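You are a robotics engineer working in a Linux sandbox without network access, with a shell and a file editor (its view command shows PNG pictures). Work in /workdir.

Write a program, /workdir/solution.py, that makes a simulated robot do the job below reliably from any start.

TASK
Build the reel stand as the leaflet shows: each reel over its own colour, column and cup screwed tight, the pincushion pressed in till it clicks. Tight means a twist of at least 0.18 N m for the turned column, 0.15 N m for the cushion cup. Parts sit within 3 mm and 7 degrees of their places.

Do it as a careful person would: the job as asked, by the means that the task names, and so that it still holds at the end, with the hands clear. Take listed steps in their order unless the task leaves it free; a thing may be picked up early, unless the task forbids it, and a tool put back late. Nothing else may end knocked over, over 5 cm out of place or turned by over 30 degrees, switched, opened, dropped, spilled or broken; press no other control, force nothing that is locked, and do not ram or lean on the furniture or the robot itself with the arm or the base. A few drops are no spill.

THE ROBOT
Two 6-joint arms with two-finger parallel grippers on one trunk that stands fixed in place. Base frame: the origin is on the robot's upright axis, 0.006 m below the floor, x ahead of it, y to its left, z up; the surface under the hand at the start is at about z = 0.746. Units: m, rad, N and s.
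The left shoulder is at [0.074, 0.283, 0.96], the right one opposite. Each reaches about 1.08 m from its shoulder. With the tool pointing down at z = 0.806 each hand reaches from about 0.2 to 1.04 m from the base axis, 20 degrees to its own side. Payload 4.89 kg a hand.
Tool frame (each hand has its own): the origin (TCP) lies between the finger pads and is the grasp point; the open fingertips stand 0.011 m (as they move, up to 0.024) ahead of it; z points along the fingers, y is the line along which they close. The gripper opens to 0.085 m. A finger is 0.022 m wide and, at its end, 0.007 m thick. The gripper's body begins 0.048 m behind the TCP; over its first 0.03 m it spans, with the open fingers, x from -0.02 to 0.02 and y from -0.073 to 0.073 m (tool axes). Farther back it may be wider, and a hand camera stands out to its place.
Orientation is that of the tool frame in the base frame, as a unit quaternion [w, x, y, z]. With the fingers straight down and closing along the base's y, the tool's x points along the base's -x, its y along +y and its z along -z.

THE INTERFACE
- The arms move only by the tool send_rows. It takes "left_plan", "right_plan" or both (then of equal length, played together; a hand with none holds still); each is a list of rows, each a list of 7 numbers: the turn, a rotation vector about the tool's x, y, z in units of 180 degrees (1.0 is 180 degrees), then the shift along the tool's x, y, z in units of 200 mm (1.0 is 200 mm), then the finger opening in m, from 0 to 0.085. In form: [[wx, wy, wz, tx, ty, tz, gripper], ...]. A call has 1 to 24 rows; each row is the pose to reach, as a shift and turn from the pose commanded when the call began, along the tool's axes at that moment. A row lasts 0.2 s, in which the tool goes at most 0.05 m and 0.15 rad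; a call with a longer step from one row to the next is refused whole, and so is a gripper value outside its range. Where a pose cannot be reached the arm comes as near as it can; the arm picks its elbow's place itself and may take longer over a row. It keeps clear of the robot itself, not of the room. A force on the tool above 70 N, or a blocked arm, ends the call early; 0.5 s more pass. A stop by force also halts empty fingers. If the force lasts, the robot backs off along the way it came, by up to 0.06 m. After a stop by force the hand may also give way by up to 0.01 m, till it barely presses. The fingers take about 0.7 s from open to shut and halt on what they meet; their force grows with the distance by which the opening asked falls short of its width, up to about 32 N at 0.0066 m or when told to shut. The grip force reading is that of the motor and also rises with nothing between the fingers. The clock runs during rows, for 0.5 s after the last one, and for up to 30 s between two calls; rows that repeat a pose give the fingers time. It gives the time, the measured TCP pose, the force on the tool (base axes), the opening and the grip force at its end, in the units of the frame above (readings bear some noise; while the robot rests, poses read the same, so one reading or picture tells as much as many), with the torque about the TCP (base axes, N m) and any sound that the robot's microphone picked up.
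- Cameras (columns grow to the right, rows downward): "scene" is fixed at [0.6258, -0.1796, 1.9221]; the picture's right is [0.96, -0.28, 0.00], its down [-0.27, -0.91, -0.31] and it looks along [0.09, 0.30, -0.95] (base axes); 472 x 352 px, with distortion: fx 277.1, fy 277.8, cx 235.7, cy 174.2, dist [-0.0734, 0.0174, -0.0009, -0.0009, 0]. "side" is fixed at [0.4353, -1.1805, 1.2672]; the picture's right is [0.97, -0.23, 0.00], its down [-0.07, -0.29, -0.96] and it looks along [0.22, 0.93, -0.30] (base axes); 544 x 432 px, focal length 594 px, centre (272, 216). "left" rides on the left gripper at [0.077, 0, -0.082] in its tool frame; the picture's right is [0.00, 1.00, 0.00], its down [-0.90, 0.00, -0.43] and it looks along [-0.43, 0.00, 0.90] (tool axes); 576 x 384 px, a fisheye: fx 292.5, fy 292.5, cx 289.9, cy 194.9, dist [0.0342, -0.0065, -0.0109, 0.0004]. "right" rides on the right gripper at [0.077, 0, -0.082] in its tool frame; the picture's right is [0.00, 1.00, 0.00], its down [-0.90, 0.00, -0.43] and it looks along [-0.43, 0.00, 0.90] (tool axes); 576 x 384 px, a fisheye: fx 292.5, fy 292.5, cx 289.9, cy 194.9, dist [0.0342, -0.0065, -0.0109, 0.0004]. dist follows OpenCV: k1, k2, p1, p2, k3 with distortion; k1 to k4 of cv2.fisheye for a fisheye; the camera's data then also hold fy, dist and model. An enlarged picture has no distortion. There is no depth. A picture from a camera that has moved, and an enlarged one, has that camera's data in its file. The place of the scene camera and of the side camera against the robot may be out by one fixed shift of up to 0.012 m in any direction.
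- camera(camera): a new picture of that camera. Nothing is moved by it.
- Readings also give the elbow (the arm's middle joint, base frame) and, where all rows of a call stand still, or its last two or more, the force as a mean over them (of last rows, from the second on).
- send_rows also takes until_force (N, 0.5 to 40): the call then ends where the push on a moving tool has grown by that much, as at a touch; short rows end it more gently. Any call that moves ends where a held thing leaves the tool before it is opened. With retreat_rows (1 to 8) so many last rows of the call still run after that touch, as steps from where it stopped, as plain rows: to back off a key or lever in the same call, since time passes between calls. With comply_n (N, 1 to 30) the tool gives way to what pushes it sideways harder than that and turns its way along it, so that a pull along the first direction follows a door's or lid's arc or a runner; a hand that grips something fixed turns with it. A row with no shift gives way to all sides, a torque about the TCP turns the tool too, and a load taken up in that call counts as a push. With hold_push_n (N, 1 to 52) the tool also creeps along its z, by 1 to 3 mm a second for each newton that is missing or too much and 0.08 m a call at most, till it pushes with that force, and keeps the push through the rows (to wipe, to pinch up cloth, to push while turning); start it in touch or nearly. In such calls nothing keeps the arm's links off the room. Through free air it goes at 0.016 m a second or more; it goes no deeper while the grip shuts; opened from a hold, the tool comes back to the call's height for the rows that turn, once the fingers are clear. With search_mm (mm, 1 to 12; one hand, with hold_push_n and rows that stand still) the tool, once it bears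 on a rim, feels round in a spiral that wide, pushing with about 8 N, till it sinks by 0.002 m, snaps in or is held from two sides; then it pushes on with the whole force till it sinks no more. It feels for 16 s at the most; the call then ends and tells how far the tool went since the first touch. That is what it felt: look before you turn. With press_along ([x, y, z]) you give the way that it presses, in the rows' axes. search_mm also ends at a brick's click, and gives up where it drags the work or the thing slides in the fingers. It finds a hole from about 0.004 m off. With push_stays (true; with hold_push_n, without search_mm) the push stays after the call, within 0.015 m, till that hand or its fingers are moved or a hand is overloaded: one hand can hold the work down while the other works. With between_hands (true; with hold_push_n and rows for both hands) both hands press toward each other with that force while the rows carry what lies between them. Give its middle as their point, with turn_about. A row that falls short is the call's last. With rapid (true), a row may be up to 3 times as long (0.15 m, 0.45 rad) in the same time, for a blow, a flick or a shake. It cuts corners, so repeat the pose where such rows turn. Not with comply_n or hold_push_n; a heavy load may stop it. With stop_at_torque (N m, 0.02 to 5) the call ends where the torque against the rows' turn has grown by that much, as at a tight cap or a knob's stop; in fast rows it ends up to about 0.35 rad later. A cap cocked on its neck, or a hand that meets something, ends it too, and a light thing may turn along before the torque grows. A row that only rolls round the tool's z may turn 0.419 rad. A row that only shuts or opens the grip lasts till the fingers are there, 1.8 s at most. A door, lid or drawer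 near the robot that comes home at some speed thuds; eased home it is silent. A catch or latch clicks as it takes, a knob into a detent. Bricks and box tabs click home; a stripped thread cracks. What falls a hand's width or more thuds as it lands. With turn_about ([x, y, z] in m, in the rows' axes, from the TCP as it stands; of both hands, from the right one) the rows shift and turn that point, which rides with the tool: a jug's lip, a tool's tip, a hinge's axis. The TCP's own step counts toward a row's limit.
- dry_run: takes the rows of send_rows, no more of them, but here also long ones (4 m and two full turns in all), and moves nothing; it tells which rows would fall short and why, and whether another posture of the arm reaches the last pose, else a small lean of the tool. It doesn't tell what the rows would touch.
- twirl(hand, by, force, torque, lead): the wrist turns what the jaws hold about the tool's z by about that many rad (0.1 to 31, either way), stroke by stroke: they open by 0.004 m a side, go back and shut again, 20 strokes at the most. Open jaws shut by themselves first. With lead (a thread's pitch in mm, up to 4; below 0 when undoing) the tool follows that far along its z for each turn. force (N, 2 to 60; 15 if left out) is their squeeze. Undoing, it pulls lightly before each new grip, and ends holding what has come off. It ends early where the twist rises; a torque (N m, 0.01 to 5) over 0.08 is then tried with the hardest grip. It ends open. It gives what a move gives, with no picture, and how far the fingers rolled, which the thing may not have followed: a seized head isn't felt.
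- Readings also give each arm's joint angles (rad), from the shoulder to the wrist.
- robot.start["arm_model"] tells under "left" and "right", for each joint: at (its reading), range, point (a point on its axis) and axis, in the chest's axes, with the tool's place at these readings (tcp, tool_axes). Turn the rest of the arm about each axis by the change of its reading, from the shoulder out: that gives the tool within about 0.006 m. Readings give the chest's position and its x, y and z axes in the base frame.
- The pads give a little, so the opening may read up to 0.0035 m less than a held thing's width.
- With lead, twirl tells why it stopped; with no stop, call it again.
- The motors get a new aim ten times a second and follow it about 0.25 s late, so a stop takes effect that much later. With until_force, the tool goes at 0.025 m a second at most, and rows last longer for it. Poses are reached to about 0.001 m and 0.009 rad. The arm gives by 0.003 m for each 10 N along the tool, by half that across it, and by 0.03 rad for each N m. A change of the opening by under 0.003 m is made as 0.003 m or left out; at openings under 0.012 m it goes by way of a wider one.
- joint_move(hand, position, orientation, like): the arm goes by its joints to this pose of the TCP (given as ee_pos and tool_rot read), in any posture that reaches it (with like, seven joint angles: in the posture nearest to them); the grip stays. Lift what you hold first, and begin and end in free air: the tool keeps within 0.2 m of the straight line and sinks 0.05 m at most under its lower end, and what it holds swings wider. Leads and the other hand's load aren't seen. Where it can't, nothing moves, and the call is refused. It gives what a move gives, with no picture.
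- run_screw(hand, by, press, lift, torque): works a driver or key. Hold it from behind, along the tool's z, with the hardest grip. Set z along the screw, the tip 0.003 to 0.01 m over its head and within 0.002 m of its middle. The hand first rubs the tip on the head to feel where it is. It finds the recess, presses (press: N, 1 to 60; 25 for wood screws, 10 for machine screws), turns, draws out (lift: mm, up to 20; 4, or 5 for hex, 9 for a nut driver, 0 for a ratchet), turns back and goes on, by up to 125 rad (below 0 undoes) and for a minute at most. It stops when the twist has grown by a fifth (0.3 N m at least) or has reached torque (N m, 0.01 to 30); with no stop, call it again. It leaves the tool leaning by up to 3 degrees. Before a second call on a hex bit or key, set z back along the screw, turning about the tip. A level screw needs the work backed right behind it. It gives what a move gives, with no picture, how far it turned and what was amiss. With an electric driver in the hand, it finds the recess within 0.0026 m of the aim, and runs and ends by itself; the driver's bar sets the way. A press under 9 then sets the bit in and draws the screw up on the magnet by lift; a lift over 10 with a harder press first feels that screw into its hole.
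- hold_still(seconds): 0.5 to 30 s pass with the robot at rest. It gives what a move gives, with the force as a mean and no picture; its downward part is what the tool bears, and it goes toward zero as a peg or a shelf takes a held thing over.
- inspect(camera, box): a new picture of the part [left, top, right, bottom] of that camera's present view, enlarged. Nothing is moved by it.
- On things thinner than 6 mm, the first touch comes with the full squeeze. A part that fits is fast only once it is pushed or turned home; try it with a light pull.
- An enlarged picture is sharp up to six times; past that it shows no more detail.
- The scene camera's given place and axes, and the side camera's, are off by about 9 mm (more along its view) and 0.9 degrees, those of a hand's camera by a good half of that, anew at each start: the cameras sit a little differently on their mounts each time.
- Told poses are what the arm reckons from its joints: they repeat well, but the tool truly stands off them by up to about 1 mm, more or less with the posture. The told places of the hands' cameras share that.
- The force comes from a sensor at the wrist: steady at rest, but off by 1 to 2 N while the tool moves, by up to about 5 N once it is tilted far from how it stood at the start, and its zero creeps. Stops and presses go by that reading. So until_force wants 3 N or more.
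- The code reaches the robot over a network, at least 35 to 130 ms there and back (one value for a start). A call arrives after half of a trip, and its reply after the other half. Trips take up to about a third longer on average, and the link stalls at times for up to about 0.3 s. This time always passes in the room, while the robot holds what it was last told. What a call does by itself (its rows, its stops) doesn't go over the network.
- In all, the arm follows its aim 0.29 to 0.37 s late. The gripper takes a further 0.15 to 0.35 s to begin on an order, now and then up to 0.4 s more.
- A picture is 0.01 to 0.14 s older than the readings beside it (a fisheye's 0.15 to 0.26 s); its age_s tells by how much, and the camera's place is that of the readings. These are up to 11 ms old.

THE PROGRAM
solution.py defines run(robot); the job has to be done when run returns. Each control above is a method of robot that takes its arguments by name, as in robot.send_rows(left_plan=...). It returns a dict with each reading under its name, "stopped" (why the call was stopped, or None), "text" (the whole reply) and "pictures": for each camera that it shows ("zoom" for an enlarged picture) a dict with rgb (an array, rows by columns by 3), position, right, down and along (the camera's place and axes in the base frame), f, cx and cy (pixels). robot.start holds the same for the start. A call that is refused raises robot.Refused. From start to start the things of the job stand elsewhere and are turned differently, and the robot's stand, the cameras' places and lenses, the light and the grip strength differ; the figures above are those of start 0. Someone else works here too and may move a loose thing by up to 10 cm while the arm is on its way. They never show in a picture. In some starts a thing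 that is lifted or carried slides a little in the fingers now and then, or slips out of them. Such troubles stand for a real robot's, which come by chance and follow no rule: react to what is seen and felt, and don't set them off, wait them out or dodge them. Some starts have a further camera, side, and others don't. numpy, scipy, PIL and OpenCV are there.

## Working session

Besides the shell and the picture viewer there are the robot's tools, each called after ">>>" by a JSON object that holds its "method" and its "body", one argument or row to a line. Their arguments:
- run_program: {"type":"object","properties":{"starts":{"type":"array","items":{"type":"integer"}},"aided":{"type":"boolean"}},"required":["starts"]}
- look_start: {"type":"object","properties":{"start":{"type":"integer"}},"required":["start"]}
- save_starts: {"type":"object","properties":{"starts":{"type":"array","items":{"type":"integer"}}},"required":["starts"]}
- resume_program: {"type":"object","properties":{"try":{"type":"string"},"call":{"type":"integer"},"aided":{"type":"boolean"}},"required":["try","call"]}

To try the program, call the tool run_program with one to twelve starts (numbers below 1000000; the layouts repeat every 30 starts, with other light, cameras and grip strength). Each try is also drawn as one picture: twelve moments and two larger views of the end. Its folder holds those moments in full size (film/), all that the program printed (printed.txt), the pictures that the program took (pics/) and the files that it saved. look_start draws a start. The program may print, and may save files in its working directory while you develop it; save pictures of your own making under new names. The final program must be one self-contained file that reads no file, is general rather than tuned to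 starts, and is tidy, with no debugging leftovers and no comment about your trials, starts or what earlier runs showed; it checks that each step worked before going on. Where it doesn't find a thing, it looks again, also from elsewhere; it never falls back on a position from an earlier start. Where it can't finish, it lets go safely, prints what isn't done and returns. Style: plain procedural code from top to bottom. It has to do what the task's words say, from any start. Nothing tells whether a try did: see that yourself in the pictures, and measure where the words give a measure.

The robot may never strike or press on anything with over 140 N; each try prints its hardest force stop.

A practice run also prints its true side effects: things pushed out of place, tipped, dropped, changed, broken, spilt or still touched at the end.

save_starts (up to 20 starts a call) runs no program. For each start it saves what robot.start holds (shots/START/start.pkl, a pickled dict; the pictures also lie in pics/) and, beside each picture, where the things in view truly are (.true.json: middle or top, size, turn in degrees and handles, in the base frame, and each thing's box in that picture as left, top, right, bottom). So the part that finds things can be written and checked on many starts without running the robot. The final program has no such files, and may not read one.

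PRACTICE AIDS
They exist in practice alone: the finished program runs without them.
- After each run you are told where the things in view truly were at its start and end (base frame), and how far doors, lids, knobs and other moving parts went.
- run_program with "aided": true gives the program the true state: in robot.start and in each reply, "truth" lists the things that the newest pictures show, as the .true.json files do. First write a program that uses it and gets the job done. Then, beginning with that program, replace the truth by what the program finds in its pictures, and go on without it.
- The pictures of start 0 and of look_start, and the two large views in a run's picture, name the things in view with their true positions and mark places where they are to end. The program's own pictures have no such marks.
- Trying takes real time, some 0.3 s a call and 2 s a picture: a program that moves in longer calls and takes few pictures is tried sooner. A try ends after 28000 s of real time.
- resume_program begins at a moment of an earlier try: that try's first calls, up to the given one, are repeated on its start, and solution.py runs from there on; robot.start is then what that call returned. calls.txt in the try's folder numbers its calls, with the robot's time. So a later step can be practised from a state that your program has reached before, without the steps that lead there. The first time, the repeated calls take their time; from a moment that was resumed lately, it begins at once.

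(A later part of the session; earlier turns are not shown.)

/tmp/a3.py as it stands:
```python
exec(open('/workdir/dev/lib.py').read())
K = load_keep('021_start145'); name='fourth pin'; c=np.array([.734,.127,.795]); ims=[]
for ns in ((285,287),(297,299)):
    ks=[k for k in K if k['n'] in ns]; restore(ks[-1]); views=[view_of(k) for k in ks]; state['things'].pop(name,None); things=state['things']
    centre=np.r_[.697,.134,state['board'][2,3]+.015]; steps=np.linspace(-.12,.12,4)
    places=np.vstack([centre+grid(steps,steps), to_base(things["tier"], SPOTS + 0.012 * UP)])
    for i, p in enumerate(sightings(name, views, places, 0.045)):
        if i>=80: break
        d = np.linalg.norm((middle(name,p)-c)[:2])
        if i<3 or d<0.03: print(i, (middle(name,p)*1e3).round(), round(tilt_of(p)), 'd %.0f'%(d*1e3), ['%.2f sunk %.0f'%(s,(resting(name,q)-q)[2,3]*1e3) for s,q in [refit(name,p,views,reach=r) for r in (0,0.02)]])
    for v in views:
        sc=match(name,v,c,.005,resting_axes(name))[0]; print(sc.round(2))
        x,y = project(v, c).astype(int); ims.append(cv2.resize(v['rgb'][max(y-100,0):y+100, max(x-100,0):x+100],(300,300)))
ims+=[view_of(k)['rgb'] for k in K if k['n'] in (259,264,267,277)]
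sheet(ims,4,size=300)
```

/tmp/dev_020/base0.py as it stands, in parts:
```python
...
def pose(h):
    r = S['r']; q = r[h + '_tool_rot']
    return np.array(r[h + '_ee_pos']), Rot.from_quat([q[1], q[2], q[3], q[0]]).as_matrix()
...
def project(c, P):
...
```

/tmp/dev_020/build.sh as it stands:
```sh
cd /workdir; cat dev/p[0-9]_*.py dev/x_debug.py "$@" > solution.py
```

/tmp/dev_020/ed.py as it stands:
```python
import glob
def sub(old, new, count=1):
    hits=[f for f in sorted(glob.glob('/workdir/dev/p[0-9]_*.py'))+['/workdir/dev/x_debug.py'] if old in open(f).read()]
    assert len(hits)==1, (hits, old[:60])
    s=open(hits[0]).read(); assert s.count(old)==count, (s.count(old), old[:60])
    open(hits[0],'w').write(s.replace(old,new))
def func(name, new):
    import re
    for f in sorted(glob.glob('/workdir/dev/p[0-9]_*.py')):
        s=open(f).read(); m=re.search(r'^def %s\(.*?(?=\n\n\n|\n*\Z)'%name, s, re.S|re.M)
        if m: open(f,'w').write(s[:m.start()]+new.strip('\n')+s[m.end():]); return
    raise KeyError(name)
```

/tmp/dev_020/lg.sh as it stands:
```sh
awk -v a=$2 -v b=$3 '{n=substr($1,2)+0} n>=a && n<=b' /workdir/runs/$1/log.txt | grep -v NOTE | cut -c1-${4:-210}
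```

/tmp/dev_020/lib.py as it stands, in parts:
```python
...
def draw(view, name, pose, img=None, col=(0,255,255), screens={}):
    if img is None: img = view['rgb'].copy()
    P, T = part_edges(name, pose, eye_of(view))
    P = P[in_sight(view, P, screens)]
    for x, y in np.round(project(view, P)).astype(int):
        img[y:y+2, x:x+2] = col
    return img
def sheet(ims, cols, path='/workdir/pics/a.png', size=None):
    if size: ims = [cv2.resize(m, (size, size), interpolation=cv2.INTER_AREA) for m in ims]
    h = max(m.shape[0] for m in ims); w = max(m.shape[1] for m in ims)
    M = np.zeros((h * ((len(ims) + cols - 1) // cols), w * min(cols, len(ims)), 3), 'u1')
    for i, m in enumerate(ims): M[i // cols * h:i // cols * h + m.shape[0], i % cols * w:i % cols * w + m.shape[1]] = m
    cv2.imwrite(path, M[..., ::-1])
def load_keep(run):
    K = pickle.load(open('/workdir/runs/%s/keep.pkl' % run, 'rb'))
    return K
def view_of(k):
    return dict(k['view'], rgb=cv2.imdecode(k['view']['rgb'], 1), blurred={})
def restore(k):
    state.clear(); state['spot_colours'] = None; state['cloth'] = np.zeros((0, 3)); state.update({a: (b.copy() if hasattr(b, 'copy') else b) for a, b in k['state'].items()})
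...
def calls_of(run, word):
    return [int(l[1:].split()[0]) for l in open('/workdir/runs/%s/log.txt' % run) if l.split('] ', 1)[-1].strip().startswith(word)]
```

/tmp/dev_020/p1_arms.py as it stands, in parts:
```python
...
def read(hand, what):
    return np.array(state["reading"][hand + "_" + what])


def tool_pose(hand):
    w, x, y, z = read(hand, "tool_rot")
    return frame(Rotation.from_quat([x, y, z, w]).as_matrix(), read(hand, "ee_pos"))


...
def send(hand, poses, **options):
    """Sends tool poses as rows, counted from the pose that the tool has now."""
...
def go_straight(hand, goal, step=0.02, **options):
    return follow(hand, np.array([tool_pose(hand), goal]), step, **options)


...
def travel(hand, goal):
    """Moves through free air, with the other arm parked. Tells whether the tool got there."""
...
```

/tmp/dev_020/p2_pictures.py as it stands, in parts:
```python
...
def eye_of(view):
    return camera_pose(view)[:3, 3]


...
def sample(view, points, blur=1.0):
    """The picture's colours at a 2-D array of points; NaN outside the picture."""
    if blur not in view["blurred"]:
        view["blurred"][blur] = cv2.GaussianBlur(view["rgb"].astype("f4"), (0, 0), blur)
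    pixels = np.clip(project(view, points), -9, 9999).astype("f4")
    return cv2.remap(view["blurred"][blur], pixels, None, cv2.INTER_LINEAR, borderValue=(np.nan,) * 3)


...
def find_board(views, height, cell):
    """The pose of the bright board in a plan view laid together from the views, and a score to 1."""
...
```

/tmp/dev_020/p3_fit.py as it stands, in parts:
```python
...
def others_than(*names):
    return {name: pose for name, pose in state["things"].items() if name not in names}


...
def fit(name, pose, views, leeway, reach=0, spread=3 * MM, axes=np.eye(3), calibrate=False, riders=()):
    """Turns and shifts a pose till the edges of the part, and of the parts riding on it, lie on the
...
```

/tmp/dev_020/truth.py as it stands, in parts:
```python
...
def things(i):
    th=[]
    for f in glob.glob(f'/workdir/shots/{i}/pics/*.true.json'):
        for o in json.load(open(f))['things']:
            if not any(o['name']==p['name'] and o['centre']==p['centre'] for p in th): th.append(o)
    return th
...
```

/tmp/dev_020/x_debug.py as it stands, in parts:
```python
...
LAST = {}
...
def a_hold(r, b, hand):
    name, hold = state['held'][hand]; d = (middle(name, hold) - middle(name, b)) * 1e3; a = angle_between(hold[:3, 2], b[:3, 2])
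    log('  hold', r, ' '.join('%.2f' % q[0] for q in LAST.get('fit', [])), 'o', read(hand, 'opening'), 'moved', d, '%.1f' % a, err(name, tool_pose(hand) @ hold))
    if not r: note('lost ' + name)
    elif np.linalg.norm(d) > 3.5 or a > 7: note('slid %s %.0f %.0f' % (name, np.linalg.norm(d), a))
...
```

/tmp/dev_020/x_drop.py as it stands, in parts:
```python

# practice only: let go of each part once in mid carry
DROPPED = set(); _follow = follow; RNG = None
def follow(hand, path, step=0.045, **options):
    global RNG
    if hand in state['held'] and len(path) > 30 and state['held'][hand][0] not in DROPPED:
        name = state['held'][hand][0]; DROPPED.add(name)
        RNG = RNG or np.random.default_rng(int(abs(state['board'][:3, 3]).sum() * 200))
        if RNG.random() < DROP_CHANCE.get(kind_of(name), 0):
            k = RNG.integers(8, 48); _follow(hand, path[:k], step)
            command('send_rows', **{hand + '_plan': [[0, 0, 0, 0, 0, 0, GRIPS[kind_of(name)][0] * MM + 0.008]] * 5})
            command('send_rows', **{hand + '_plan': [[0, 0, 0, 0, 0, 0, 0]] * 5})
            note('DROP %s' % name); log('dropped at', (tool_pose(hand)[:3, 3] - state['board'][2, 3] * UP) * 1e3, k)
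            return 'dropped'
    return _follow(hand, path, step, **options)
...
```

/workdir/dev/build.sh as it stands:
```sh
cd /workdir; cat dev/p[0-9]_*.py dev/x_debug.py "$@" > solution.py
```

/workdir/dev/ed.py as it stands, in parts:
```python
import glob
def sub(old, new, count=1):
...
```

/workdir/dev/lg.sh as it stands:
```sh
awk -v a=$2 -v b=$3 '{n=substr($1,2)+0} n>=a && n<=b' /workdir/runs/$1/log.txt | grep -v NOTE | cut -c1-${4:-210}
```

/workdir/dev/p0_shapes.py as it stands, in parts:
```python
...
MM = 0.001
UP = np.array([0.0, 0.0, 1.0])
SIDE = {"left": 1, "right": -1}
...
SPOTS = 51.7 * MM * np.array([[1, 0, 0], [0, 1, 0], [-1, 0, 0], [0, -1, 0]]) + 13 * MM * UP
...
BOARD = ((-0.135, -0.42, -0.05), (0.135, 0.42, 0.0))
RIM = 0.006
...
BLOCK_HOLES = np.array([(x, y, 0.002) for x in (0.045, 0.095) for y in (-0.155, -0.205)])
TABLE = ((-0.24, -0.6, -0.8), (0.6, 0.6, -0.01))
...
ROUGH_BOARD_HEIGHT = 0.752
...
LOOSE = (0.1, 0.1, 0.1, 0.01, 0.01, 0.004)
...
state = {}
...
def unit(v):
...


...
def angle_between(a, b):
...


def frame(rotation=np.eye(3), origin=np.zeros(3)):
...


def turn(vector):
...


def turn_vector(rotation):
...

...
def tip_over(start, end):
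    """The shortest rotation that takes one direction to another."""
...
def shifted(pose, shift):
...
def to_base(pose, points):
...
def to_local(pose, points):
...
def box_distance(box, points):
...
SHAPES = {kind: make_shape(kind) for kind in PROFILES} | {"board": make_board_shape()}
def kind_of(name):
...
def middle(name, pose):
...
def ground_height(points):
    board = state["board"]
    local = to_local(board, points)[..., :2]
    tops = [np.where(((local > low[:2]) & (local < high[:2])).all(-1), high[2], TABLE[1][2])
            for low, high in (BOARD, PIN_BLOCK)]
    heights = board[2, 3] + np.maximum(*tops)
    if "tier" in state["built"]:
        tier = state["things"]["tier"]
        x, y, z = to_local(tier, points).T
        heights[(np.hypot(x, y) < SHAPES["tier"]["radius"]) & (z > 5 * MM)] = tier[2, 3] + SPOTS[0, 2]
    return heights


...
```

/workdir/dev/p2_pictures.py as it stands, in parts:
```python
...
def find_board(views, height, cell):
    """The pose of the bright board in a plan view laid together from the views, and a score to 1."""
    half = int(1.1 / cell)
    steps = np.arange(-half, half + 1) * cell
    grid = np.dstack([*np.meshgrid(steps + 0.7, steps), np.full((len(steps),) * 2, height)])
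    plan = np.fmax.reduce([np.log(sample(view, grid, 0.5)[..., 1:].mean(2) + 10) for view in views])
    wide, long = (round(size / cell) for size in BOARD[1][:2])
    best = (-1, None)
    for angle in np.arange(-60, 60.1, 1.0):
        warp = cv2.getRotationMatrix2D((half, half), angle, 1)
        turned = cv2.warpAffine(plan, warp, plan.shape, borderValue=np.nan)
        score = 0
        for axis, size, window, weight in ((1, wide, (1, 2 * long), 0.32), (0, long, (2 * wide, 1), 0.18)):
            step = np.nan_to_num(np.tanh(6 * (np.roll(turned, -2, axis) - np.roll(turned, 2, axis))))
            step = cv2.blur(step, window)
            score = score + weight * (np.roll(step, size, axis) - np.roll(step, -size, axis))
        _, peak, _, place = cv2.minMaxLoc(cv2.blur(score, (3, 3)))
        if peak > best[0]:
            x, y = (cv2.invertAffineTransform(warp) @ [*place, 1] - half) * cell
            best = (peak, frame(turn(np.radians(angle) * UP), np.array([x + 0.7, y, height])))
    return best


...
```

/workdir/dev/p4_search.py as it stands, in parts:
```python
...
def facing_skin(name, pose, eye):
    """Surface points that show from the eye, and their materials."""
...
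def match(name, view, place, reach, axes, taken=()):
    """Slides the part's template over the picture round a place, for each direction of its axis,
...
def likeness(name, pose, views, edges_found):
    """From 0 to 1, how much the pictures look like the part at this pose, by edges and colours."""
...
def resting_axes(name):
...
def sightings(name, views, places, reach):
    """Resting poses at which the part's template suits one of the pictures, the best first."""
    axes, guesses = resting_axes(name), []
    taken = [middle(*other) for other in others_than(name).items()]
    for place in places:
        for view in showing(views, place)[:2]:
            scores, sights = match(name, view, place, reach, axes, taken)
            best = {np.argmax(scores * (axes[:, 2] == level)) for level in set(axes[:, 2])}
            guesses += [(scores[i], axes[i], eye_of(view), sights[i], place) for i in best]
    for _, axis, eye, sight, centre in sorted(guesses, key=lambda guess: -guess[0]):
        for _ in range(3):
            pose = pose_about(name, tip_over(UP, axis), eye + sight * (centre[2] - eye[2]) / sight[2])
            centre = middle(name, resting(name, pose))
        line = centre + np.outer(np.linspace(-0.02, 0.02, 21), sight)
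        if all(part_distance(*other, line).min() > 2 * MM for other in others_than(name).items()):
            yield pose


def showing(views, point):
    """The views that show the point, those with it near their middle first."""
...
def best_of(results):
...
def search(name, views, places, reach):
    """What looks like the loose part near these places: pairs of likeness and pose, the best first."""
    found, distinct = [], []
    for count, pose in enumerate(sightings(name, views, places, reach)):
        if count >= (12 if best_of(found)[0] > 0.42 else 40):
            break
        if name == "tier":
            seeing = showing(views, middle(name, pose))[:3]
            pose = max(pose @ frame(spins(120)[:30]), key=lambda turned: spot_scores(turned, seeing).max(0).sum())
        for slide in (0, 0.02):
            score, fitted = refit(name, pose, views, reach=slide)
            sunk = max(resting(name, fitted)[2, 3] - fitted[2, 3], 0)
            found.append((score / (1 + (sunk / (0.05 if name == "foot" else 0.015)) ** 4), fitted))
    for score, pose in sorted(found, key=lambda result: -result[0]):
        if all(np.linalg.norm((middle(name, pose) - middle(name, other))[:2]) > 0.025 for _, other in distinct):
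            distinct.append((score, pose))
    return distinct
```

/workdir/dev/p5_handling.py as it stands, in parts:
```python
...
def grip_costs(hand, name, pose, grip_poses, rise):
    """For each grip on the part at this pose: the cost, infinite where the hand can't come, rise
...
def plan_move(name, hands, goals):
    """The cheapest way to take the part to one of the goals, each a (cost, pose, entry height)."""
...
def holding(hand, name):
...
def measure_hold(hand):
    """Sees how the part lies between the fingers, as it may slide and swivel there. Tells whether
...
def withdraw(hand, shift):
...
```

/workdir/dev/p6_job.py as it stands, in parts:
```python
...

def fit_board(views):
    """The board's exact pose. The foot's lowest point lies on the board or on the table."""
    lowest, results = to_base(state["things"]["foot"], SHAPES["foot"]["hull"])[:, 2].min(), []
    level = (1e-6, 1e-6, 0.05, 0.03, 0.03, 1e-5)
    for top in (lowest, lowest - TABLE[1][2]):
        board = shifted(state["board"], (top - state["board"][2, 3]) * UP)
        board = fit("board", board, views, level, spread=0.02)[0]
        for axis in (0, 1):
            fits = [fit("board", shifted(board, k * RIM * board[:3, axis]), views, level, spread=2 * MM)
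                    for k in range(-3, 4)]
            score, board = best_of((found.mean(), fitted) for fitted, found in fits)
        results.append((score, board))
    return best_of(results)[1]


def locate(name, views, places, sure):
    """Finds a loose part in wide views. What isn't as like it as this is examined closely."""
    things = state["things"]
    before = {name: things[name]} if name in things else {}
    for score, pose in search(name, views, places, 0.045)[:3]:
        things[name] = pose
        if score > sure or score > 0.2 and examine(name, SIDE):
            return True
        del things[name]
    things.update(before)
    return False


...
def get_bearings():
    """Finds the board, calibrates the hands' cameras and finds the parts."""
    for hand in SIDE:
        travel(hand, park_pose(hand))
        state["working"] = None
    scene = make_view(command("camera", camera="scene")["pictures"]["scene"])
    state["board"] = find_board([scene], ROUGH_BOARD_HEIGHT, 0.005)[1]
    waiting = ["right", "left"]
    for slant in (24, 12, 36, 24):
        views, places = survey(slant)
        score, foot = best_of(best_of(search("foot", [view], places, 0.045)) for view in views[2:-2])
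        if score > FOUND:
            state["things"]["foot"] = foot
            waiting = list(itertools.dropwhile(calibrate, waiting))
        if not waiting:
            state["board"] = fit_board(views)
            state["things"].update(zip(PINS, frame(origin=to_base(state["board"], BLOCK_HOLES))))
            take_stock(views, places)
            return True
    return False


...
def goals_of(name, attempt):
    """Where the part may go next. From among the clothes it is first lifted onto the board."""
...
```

View /workdir/pics/a.png

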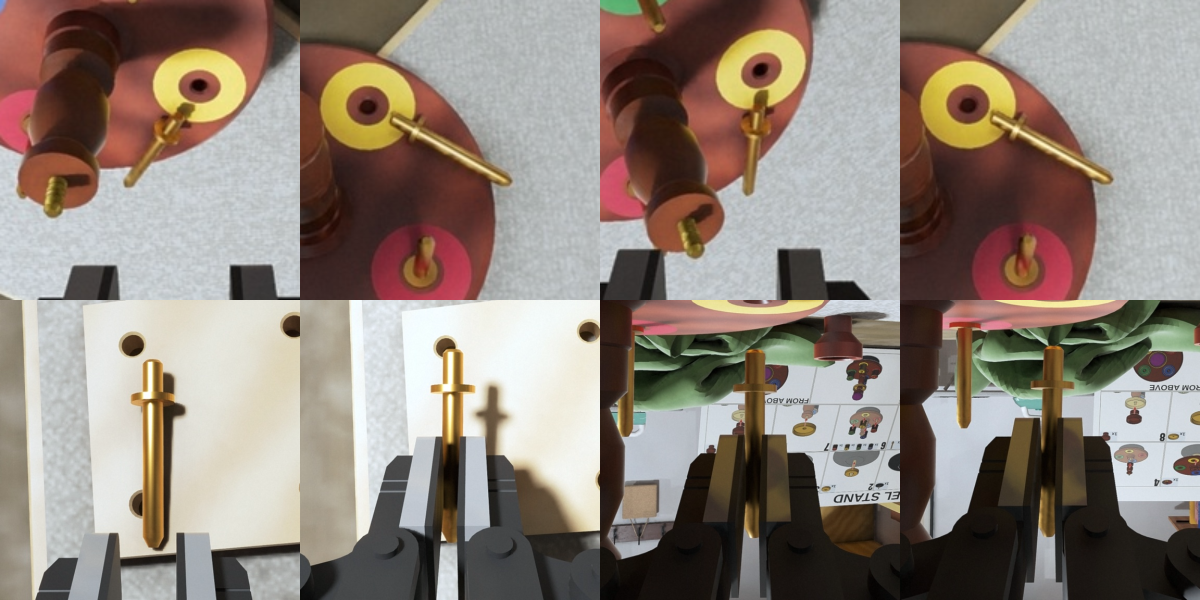

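```bash
cd /workdir; python3 - <<'E'
exec(open('/workdir/dev/ed.py').read())
sub('''        line = centre + np.outer(np.linspace(-0.02, 0.02, 21), sight)
''','''        line = centre + np.outer(np.linspace(-0.02, 0.02, 21), sight)
        line = line[line[:, 2] >= np.minimum(ground_height(line) + 3 * MM, line[0, 2])]
''')
sub('''        if "tier" in state["built"]:
            places = np.vstack([places, to_base(things["tier"], SPOTS + 0.012 * UP)])
''','')
sub('''    things = state["things"]
    for name in ("foot", "tier", "column",''','''    things = state["things"]
    if "tier" in state["built"]:
        places = np.vstack([places, to_base(things["tier"], SPOTS + 0.012 * UP)])
    for name in ("foot", "tier", "column",''')
E
python3 /tmp/a3.py | grep -v '^\['; cat > /tmp/b1.py <<'E'
exec(open('/workdir/dev/lib.py').read())
import os
rng=np.random.default_rng(0)
for d in sorted(glob.glob('/workdir/runs/02[01]_*'))[int(sys.argv[1])::2]:
    run=os.path.basename(d); K=load_keep(run); n=calls_of(run,'calibrate')[-1]
    restore([k for k in K if k['n']>n][0]); state['things']={'foot':state['things']['foot']}; rough=K[0]['state']['board']; views=[view_of(k) for k in K[:10]]
    pins=max((k['truth'].get('pin',[]) for k in K[:20]),key=len); R=turn(np.radians(pins[0]['yaw']+90)*UP); B=frame(R,np.mean([p['centre'] for p in pins],0)-R@[.07,-.18,.029])
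    def e(b): return '%s %.1f'%((to_local(B,to_base(b,BLOCK_HOLES.mean(0)))*1e3-BLOCK_HOLES.mean(0)*1e3).round().astype(int),np.degrees(turn_vector(R.T@b[:3,:3]))[2])
    state['board']=rough; t0=time.time(); s,b=find_board(views,B[2,3],.003); t1=time.time()
    print(run[-3:],len(pins),'rough',e(rough),'plan %.2f'%s,e(b),'fit',e(fit_board(views)),'%.0f %.0f'%(t1-t0,time.time()-t1),flush=True)
E
(python3 /tmp/b1.py 0 & python3 /tmp/b1.py 1; wait)
```

```text
0 [722. 145. 752.] 95 d 22 ['0.01 sunk -0', '0.01 sunk -0']
1 [724. 145. 752.] 95 d 21 ['0.00 sunk 0', '0.01 sunk 0']
2 [773. 144. 752.] 95 d 43 ['0.09 sunk -1', '0.07 sunk -1']
14 [727. 144. 752.] 95 d 18 ['0.00 sunk 0', '0.00 sunk 0']
15 [751. 140. 751.] 95 d 22 ['0.02 sunk 0', '0.01 sunk -1']
16 [752. 140. 752.] 95 d 22 ['0.04 sunk 0', '0.06 sunk 0']
20 [711. 120. 808.] 0 d 24 ['0.08 sunk -1', '0.09 sunk 0']
21 [722. 144. 752.] 95 d 21 ['0.00 sunk 0', '0.00 sunk 0']
34 [718. 132. 752.] 95 d 17 ['0.00 sunk 0', '0.00 sunk 0']
0 [722. 146. 752.] 95 d 23 ['0.01 sunk 0', '0.07 sunk -0']
1 [725. 145. 752.] 95 d 21 ['0.00 sunk 0', '0.01 sunk -0']
2 [773. 144. 752.] 95 d 42 ['0.10 sunk -2', '0.07 sunk -1']
14 [752. 141. 751.] 95 d 22 ['0.03 sunk 0', '0.01 sunk -1']
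15 [710. 121. 808.] 0 d 25 ['0.12 sunk 3', '0.10 sunk -0']
17 [733. 147. 752.] 95 d 20 ['0.01 sunk 1', '0.01 sunk 1']
20 [753. 140. 752.] 95 d 23 ['0.05 sunk -0', '0.08 sunk 0']
23 [714. 143. 752.] 95 d 26 ['0.00 sunk 0', '0.00 sunk 0']
32 [720. 135. 752.] 95 d 16 ['0.00 sunk 0', '0.00 sunk 0']
37 [709. 140. 752.] 95 d 28 ['0.00 sunk 0', '0.00 sunk 0']
123 4 rough [-18   9   0] 0.0 plan 0.79 [3 2 0] 0.0 fit [-1  0  0] -0.3 1 8
124 4 rough [16  4  6] 0.0 plan 0.86 [3 1 0] 1.0 fit [0 2 0] 0.5 1 8
125 4 rough [ 2 -5  7] 1.0 plan 0.92 [ 0 -1  0] 0.0 fit [0 0 1] 0.4 1 8
127 4 rough [11 -2  1] 1.0 plan 0.85 [-1  0  0] 0.0 fit [0 0 1] 0.3 1 8
129 4 rough [-22 -27   2] 0.0 plan 0.98 [-1 -1  0] 0.0 fit [-1  0  0] 0.1 1 11
130 4 rough [16 -1 11] 1.0 plan 0.85 [ 1 -1  0] 0.0 fit [1 1 1] 0.0 1 14
131 4 rough [13  7  2] 1.0 plan 0.81 [0 0 0] 0.0 fit [0 0 0] 0.4 1 8
134 4 rough [ 21 -19   6] 0.0 plan 0.83 [-1  1  0] 0.0 fit [-1  0  0] 0.1 1 8
136 4 rough [-3 24 -2] 0.0 plan 0.90 [4 1 0] 1.0 fit [0 0 1] 0.4 1 8
141 4 rough [-14  -7   8] -2.0 plan 0.88 [ 2 -2  0] 0.0 fit [-1  0  0] -0.2 1 8
143 4 rough [ -5 -14  11] 1.0 plan 0.74 [-1  1  0] 0.0 fit [0 1 1] 0.3 1 8
149 4 rough [-14 -34   3] 1.0 plan 0.82 [4 0 0] 1.0 fit [1 0 0] 0.6 1 8
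125 4 rough [ 2 -5  7] 1.0 plan 0.92 [ 0 -1  0] 0.0 fit [0 1 1] 0.5 1 8
132 4 rough [14 28  0] 0.0 plan 0.90 [ 1 -1  0] 0.0 fit [0 0 0] 0.3 1 8
137 4 rough [ 27 -10  -3] 1.0 plan 0.87 [-1  1  0] 0.0 fit [0 1 0] 0.4 1 8
140 4 rough [5 9 1] -1.0 plan 0.88 [ 3 -1  0] 0.0 fit [0 1 1] -0.2 1 8
141 4 rough [-14  -7   8] -2.0 plan 0.87 [ 2 -2  0] 0.0 fit [-1  0  0] -0.3 1 8
142 4 rough [ 8 13 11] 1.0 plan 0.84 [2 0 0] 0.0 fit [0 0 0] -0.1 1 8
143 4 rough [ -5 -14  11] 1.0 plan 0.72 [-1  1  0] 0.0 fit [0 1 1] 0.3 1 8
144 4 rough [-15 -20  11] 0.0 plan 0.80 [0 1 0] 0.0 fit [0 2 1] 0.1 1 8
145 4 rough [  4 -20   6] -1.0 plan 0.77 [ 2 -2  0] 0.0 fit [1 0 1] -0.3 1 9
150 4 rough [-17  18   1] 2.0 plan 0.93 [ 0 -1  0] 0.0 fit [-7  7 11] -0.1 1 8
152 4 rough [20 -7  6] 0.0 plan 0.86 [ 2 -2  0] 0.0 fit [1 0 0] 0.3 1 8
158 4 rough [-9 16  8] -1.0 plan 0.81 [0 2 0] 0.0 fit [-1  1  0] 0.1 1 8
```

```bash
cd /workdir; cat > /tmp/a4.py <<'E'
exec(open('/workdir/dev/lib.py').read())
K = load_keep('021_start145'); name='fourth pin'; c=np.array([.734,.127,.795])
ks=[k for k in K if k['n'] in (285,287)]; restore(ks[-1]); views=[view_of(k) for k in ks]; state['things'].pop(name,None); things=state['things']
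axes=resting_axes(name); print(state['built'], things['tier'][:3,3])
for place in to_base(things["tier"], SPOTS + 0.012 * UP):
    for v in showing(views,place):
        sc,si=match(name,v,place,.045,axes); i=1+sc[1:].argmax(); eye=eye_of(v); p=eye+si[i]*(.795-eye[2])/si[i][2]
        print(place*1e3, i, sc[i].round(2), p*1e3, ground_height(p[None]))
E
python3 /tmp/a4.py
```

```text
['foot', 'washer', 'tier', 'column', 'first pin', 'second pin', 'third pin'] [0.7  0.08 0.78]
[643.59  76.26 803.09] 30 0.28 [706.43 133.12 795.  ] [0.79]
[643.59  76.26 803.09] 6 0.34 [678.59 123.03 795.  ] [0.79]
[696.96  26.28 803.11] 1 0.31 [710.76  25.13 795.  ] [0.79]
[696.96  26.28 803.11] 14 0.21 [647.77  75.78 795.  ] [0.79]
[746.93  79.65 803.12] 1 0.5 [730.79 128.17 795.  ] [0.79]
[746.93  79.65 803.12] 1 0.4 [733.3  126.09 795.  ] [0.79]
[693.56 129.63 803.09] 1 0.56 [733.54 127.66 795.  ] [0.79]
[693.56 129.63 803.09] 1 0.47 [734.36 127.32 795.  ] [0.79]
```

```bash
cd /workdir; python3 - <<'E'
exec(open('/workdir/dev/ed.py').read())
sub('''        line = line[line[:, 2] >= np.minimum(ground_height(line) + 3 * MM, line[0, 2])]
''','''        line = line[line[:, 2] > min(ground_height(centre[None])[0] + 3 * MM, centre[2])]
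''')
func('fit_board','''
def fit_board(views):
    """The board's exact pose. Its height follows from the foot, which rests on it or on the table."""
    hull = to_base(state["things"]["foot"], SHAPES["foot"]["hull"])
    sole = hull[hull[:, 2] < hull[:, 2].min() + 3 * MM].mean(0)
    board = find_board(views, sole[2], 3 * MM)
    if box_distance(BOARD, to_local(board, sole)) > 0.02:
        board = find_board(views, sole[2] - TABLE[1][2], 3 * MM)
    level = (1e-6, 1e-6, 0.05, 0.03, 0.03, 1e-5)
    board = fit("board", board, views, level, spread=8 * MM)[0]
    for axis in (0, 1):
        fits = [fit("board", shifted(board, k * RIM * board[:3, axis]), views, level, spread=2 * MM)
                for k in range(-2, 3)]
        board = best_of((found.mean(), fitted) for fitted, found in fits)[1]
    return board
''')
sub('find_board([scene], ROUGH_BOARD_HEIGHT, 0.005)[1]','find_board([scene], ROUGH_BOARD_HEIGHT, 5 * MM)')
sub('laid together from the views, and a score to 1."""','laid together from the views."""')
sub('''np.array([x + 0.7, y, height])))
    return best
''','''np.array([x + 0.7, y, height])))
    return best[1]
''')
func('lower','''
def feel_in(hand, name, seat, entry):
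    """Lowers the held part toward the tool's seated pose till it rests. Where it stands on the rim
    of its place, spots along the pads are tried, as the camera judges that direction worst."""
    along_pads, downward = unit(np.cross(seat[:3, 1], UP)), (-seat[2, :3]).tolist()
    for miss in (0, 2, -2, 4, -4, 0) if entry else (0,):
        aim = shifted(seat, miss * MM * along_pads)
        go_straight(hand, shifted(aim, (entry + 0.006) * UP))
        go_straight(hand, shifted(aim, -0.008 * UP), 0.0025, until_force=6)
        if not holding(hand, name) or abs((tool_pose(hand) - seat)[2, 3] - entry) > 4.5 * MM:
            break
    for feeling in ({}, {"search_mm": 5}):
        if entry and holding(hand, name) and 4.5 * MM < (tool_pose(hand) - seat)[2, 3] < entry + 4.5 * MM:
            send(hand, [tool_pose(hand)] * 18, hold_push_n=9, press_along=downward, **feeling)


def lower(hand, goal, entry):
    """Carries the held part over the goal and lowers it till it rests. Tells whether it went down
    as far as it should; if not, it is raised again."""
    if not measure_hold(hand):
        return False
    name, hold = state["held"][hand]
    costs, tools = grip_costs(hand, name, goal, np.linalg.inv(hold)[None], entry)
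    if np.isinf(costs[0]) or not travel(hand, shifted(tools[0], (entry + 0.015) * UP)) or not measure_hold(hand):
        return False
    hold = state["held"][hand][1]
    now = tool_pose(hand) @ hold
    seat = frame(tip_over(now[:3, 2], goal[:3, 2]) @ now[:3, :3], goal[:3, 3]) @ np.linalg.inv(hold)
    feel_in(hand, name, seat, entry)
    height = (tool_pose(hand) - seat)[2, 3]
    if -6 * MM < height < max(0.6 * entry, 5 * MM):
        return holding(hand, name)
    withdraw(hand, (entry + 0.015 - height) * UP)
    return False
''')
sub("' '.join('%.2f' % q[0] for q in LAST.get('fit', [])), 'o'","'%.2f %.2f %d' % (LAST['fit'][1][0], np.max(LAST['fit']), 0) if r else '', 'o'")
E
python3 /tmp/a3.py | grep -v '^\[' | head -5;  sed -i 's/s,b=find_board(views,B\[2,3\],.003)/s,b=0,rough/; s/.plan %.2f.%s,e(b),//' /tmp/b1.py; sed -i "s/'rough',e(rough),//; s#runs/02\[01\]_#runs/0[12][019]_#" /tmp/b1.py; sed -i "s#run=os.path.basename(d); #run=os.path.basename(d)\n    if not os.path.exists(d+'/keep.pkl') or not calls_of(run,'stock'): continue\n    #" /tmp/b1.py; (python3 /tmp/b1.py 0 & python3 /tmp/b1.py 1; wait) | cut -d' ' -f1,4- | tr '\n' '|'
```

```text
0 [722. 145. 752.] 95 d 22 ['0.01 sunk -0', '0.01 sunk -0']
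1 [734. 127. 796.] 95 d 0 ['0.28 sunk -1', '0.26 sunk -2']
2 [724. 145. 752.] 95 d 21 ['0.00 sunk 0', '0.01 sunk 0']
3 [731. 128. 796.] 95 d 3 ['0.25 sunk -0', '0.26 sunk -2']
6 [733. 127. 796.] 95 d 1 ['0.26 sunk -1', '0.26 sunk -2']
121 [0 2 1] -0.4 0 4|122 [ 0 -1  1] 0.3 0 4|133 [0 0 0] -0.4 0 4|126 [-1  0  0] -0.2 0 4|138 [1 1 1] 0.2 0 4|135 [0 0 1] 0.3 0 4|146 [0 0 1] -0.4 0 4|139 [0 0 1] 0.1 0 4|148 [0 0 0] 0.0 0 4|147 [-1  0  0] -0.3 0 4|124 [0 2 0] 0.5 0 4|123 [-1  0  1] -0.2 0 5|127 [0 0 1] 0.3 0 4|125 [0 0 1] 0.4 0 4|130 [1 1 1] 0.0 0 6|129 [-1  0  1] 0.1 0 5|134 [-1  0  0] 0.1 0 4|131 [0 0 0] 0.4 0 4|141 [-1  0  0] -0.2 0 4|136 [0 1 2] 0.4 0 5|149 [1 1 1] 0.6 0 5|143 [0 1 1] 0.3 0 4|125 [0 1 1] 0.5 0 4|132 [0 0 0] 0.3 0 4|137 [0 1 0] 0.4 0 4|140 [0 1 1] -0.2 0 4|141 [-1  0  0] -0.3 0 4|142 [0 0 1] -0.1 0 4|143 [0 1 1] 0.3 0 4|144 [0 1 1] 0.1 0 4|150 [-1  1  1] -0.1 0 4|145 [1 0 1] -0.3 0 4|158 [-1  1  0] 0.1 0 4|152 [1 0 1] 0.3 0 4|
```

```bash
cd /workdir; bash dev/lg.sh 021_start152 238 262 170 | cut -c1-30,100-; bash dev/lg.sh 021_start152 448 500 160; echo; bash dev/lg.sh 021_start141 292 312 160; grep -h "lower True" runs/021*/log.txt | sed 's/.*True \[//; s/\]//' | awk '{print int($3+10.5)-10}' | sort -n | uniq -c | tr '\n' ';'
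```

```text
[241 658]       send_ 7 p [ 85
[241 658]   reach True ['0.72'
[245 663]   hold True 0.19 0.119 0.30 0.30 0.34 0.33 0.41 0.44 0.25 0.26 0.20 0.19 0.15 0.15 0.26 0.2
[248 669]   hold True 0.42 0.423 0.19 0.22 0.26 0.26 0.27 0.28 0.34 0.37 0.27 0.28 0.24 0.25 0.24 0.2
[250 674]       send_ 7 p [690
[250 674]   lower True [1.  0.
[256 683] stand right 61: 00 6err [ 0.4  0.4 -0.2] tilt 0.2/0 moved [-0.2 -0.1 -0.5]
[256 683] BUILD real 1229 blue
[260 694] examine blue reel ri
[260 694] move blue reel right
[451 1232]       send_ 7 p [ 711.  -443.2  757.9] F [ 0.7 -3.2 -0.5] o 0.0577  
[451 1232]   reach True ['0.58'] [-0.1 -0.2 -0.3]
[455 1237]   hold True 0.57 0.55 0.28 0.33 0.15 0.24 0.57 0.55 0.55 0.57 0.14 0.16 0.25 0.30 0.56 0.57 0.48 0.47 0.17 0.16 0.19 0.19 0.46 0.46 0.15 0.16 0.29 0.
[456 1241]       send_ p [ 680.5 -305.6  848.5] F [ 0.  -2.6 -1.4] o 0.0009 STOP the held thing left the tool
[456 1241]   lower False [ -4.  -75.6  83.2]
[457 1242]   hold False  o 0.0 moved [0. 0. 0.] 0.0 at [ 676. -294.  837.] err [97.1 -6.8 83. ] tilt 115.8/0
[457 1242]   lower False [ -4.1 -75.5  83.1]
[463 1252] stock missing [] new pinc[-19 -34]T9
[467 1263] stand right 65: 00 56 69 71 63 73 62 67 cup off [ 0.3 -0.3 -0.6] at [676.  90. 893.] err [ 0.9  1.1 -0.7] tilt 0.1/0 moved [ 0.1 -0.1  0. ]
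[471 1274] examine pincushion right 0.73 at [ 579. -287.  753.] err [ 0.5  0.  -1.1] tilt 0.8/0
[471 1274] move pincushion right pitch 0 lean 1 pad [ 0. -6.] to [676.   90.  902.3] T0 entry 0.01
[474 1283]       send_ 7 p [ 578.8 -286.9  772.1] F [ 0.4 -1.3 -0.1] o 0.0577  
[474 1283]   reach True ['0.89'] [-0.4  0.1  0.4]
[478 1288]   hold True 0.74 0.74 o 0.0441 moved [-0.6 -0.   0.6] 0.5 at [ 580. -287.  772.] err [ 0.5  0.6 -1.2] tilt 0.4/0
[481 1293]   hold True 0.78 0.78 o 0.0441 moved [0. 0. 0.] 0.1 at [675.  91. 945.] err [ 0.5  0.9 -1.4] tilt 0.4/1
[483 1297]       send_ 7 p [675.2  89.7 940.6] F [-0.2 -1.2  1.2] o 0.0441 STOP touch
[483 1297]   lower True [ 0.4 -0.1  0.3]
[489 1308] stand right 66: 00 58 65 72 63 74 61 78 pincushion off [ 0.3 -0.2  0.6] at [676.  90. 921.] err [-0.   0.2 -0.9] tilt 0.6/0 moved [-0.2 -0.1  0.2]
[492 1321]       send_ 5 p [676.1  90.1 963.2] F [-0.1 -1.2  1.3] o 0.0197 STOP touch
[493 1325]       send_ 15 p [676.5  90.1 962.4] F [-1.3 -1.2 15.1] o 0.0203  
[494 1328]       send_ 25 p [676.   90.4 961.4] F [-2.1 -1.5 24. ] o 0.0209  heard: snap
[499 1336] stand right 64: 00 56 67 72 60 74 60 78 pincushion off [ 0.  -0.2 -0.4] at [676.  90. 920.] err [ 1.1  0.2 -1. ] tilt 0.6/0 moved [ 0.4  0.2 -0.2]

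[294 756] stand right 62: 00 66 58 58 55 60 75 blue reel off [-0.4 -0.5 -0.6] at [630.  21. 807.] err [ 0.2  0.6 -1.2] tilt 0.2/0 moved [0.1 0.3 0.2]
[294 756] BUILD real 1356 green reel
[298 767] examine green reel right 0.78 at [ 672. -180.  761.] err [ 0.4 -0.3 -1.1] tilt 0.3/0
[298 767] move green reel right pitch 0 lean 0 pad [ 0. -7.] to [682.2 -29.9 790.4] T0 entry 0.042
[300 774]   reach False ['0.04'] [-0.3  0.3 50.5]
[304 779] stock missing [] new gree[-8 -8]T1
[308 789] stand right 68: 00 65 60 60 00 59 76 blue reel off [-0.3 -0.7 -0.1] at [631.  19. 808.] err [ 0.6 -0.5 -0.5] tilt 0.3/0 moved [ 0.3 -0.6  0. ]
[312 797] examine green reel right 0.78 at [ 622. -150.  761.] err [-0.1 -0.5 -0.7] tilt 0.3/0
[312 797] move green reel right pitch 0 lean 0 pad [-0. -7.] to [682.4 -30.8 790.6] T0 entry 0.042
      1 -3;     22 -2;     92 -1;     25 0;      6 1;     11 2;      6 3;      6 4;
```

```bash
cd /workdir; cat runs/019*/log.txt runs/02*/log.txt | awk '/BUILD/{k=$NF} /move .* entry/{e=$NF} /lower True/{s=$0; sub(/.*True \[/,"",s); sub(/\]/,"",s); split(s,a," "); if(e>0) v[k]=v[k] " " a[3]} END{for(k in v) print k, v[k]}' | python3 -c "
import sys,numpy as np
for l in sys.stdin:
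    w=l.split(); print(w[0], np.percentile(np.array(w[1:],float),[0,10,50,90,100]).round(1))"; cat > /tmp/a5.py <<'E'
exec(open('/workdir/dev/lib.py').read())
K = load_keep('021_start145'); name='fourth pin'; c=np.array([.734,.127,.795]); ims=[]
ks=[k for k in K if k['n'] in (285,287)]; restore(ks[-1]); views=[view_of(k) for k in ks]; state['things'].pop(name,None); things=state['things']
s,p=search(name,views,[c],.02)[0]
for ns in ((285,287),(289,291),(293,295)):
    views=[view_of(k) for k in K if k['n'] in ns]
    q,f=fit(name,p,views,LOOSE); print(ns,f,likeness(name,q,views,f),likeness(name,q,views,[1,1]))
    for v in views:
        if showing([v],c):
            x,y = project(v, c).astype(int); r=int(v['f']*.04/np.linalg.norm(eye_of(v)-c)); ims.append(draw(v,name,q)[max(y-r,0):y+r, max(x-r,0):x+r])
            skin,m=facing_skin(name,q,eye_of(v)); h=cv2.cvtColor(np.nan_to_num(sample(v,skin[None])),cv2.COLOR_RGB2HSV)[0]; print('  hue',np.percentile(h[:,0],[10,30,50,70,90]),'sat',np.percentile(h[:,1],[10,50,90]))
sheet(ims,4,size=300)
things[name]=p; state['working']='right'; plan=plan_move(name,SIDE,goals_of(name,1))
g=np.linalg.inv(plan['start'])@plan['tool']; print(plan['hand'],angle_between(g[:3,2],-UP),angle_between(plan['tool'][:3,2],-UP),plan['goal'])
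E
python3 /tmp/a5.py
```

```text
column [2.6 3.  3.4 3.8 4.3]
dish [-1.6 -1.2 -0.7 -0.3  0. ]
tier [-1.3 -1.2 -1.  -0.6 -0.5]
washer [-1.7 -1.2 -0.8 -0.6 -0.3]
pincushion [-0.3  0.   0.4  0.8  3.7]
reel [-2.1 -1.6 -1.1 -0.6 -0.2]
pin [-3.3 -1.8 -1.1 -0.5  1.7]
cup [1.3 1.7 1.9 2.4 2.9]
(285, 287) [0.34 0.33] 0.26018858643703174 0.7752547248402455
  hue [23.93 29.47 32.11 34.85 37.24] sat [0.32 0.62 0.8 ]
  hue [30.26 34.41 38.6  40.63 42.56] sat [0.37 0.54 0.69]
(289, 291) [0.65 0.45] 0.34018113955081325 0.7130315658750382
  hue [ 8.19 14.92 18.21 29.12 35.76] sat [0.26 0.6  0.72]
  hue [22.15 33.1  37.93 41.3  44.89] sat [0.24 0.57 0.76]
(293, 295) [0.5  0.53] 0.4052135674486361 0.7864124694723018
  hue [26.58 31.96 35.82 39.46 53.87] sat [0.16 0.64 0.73]
  hue [20.72 29.13 33.34 36.41 38.86] sat [0.53 0.66 0.84]
left 59.99999997807875 41.955085372972405 (0, array([[1.  , 0.  , 0.  , 0.69],
       [0.  , 1.  , 0.  , 0.13],
       [0.  , 0.  , 1.  , 0.78],
       [0.  , 0.  , 0.  , 1.  ]]), 0.01)
```

View /workdir/pics/a.png

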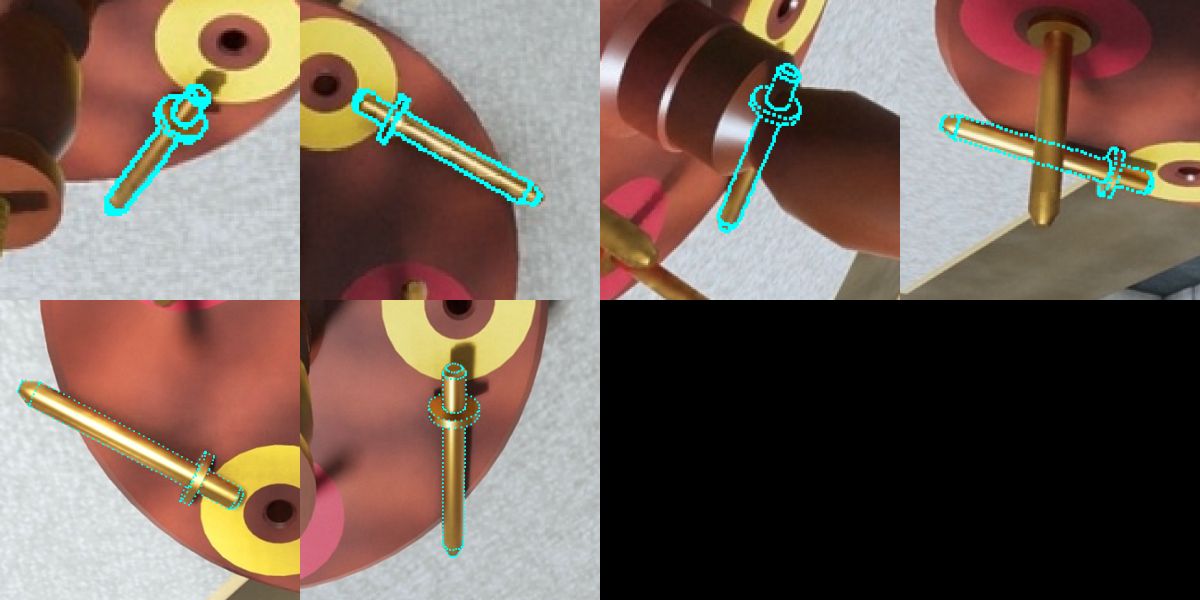

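```bash
cd /workdir; python3 - <<'E'
exec(open('/workdir/dev/ed.py').read())
sub('''        if not holding(hand, name) or abs((tool_pose(hand) - seat)[2, 3] - entry) > 4.5 * MM:
            break
    for feeling in ({}, {"search_mm": 5}):
        if entry and holding(hand, name) and 4.5 * MM < (tool_pose(hand) - seat)[2, 3] < entry + 4.5 * MM:
''','''        if not stuck_above(0.6 * entry):
            break
    for feeling in ({}, {"search_mm": 5}):
        if stuck_above(5 * MM):
''')
sub('''    for miss in (0, 2, -2, 4, -4, 0) if entry else (0,):
''','''
    def stuck_above(height):
        return entry and holding(hand, name) and height < (tool_pose(hand) - seat)[2, 3] < entry + 4.5 * MM

    for miss in (0, 2, -2, 4, -4, 0):
''')
sub('search(name, views, places, 0.045)[:3]:','search(name, views, places, 0.045)[:4]:')
sub('score > 0.2 and examine','score > 0.18 and examine')
sub('''            found.append((score / (1 + (sunk / (0.05 if name == "foot" else 0.015)) ** 4), fitted))
''','''            if all(np.linalg.norm(middle(name, fitted) - twin) > 5 * MM for twin in twins):
                found.append((score / (1 + (sunk / (0.05 if name == "foot" else 0.015)) ** 4), fitted))
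''')
sub('''    found, distinct = [], []
''','''    found, distinct = [], []
    twins = [middle(other, pose) for other, pose in others_than(name).items() if kind_of(other) == kind_of(name)]
''')
E
echo "LIMIT = 7000" >> dev/x_drop.py; bash dev/build.sh dev/x_drop.py; python3 -c "import solution"
```

```text
(no output)
```

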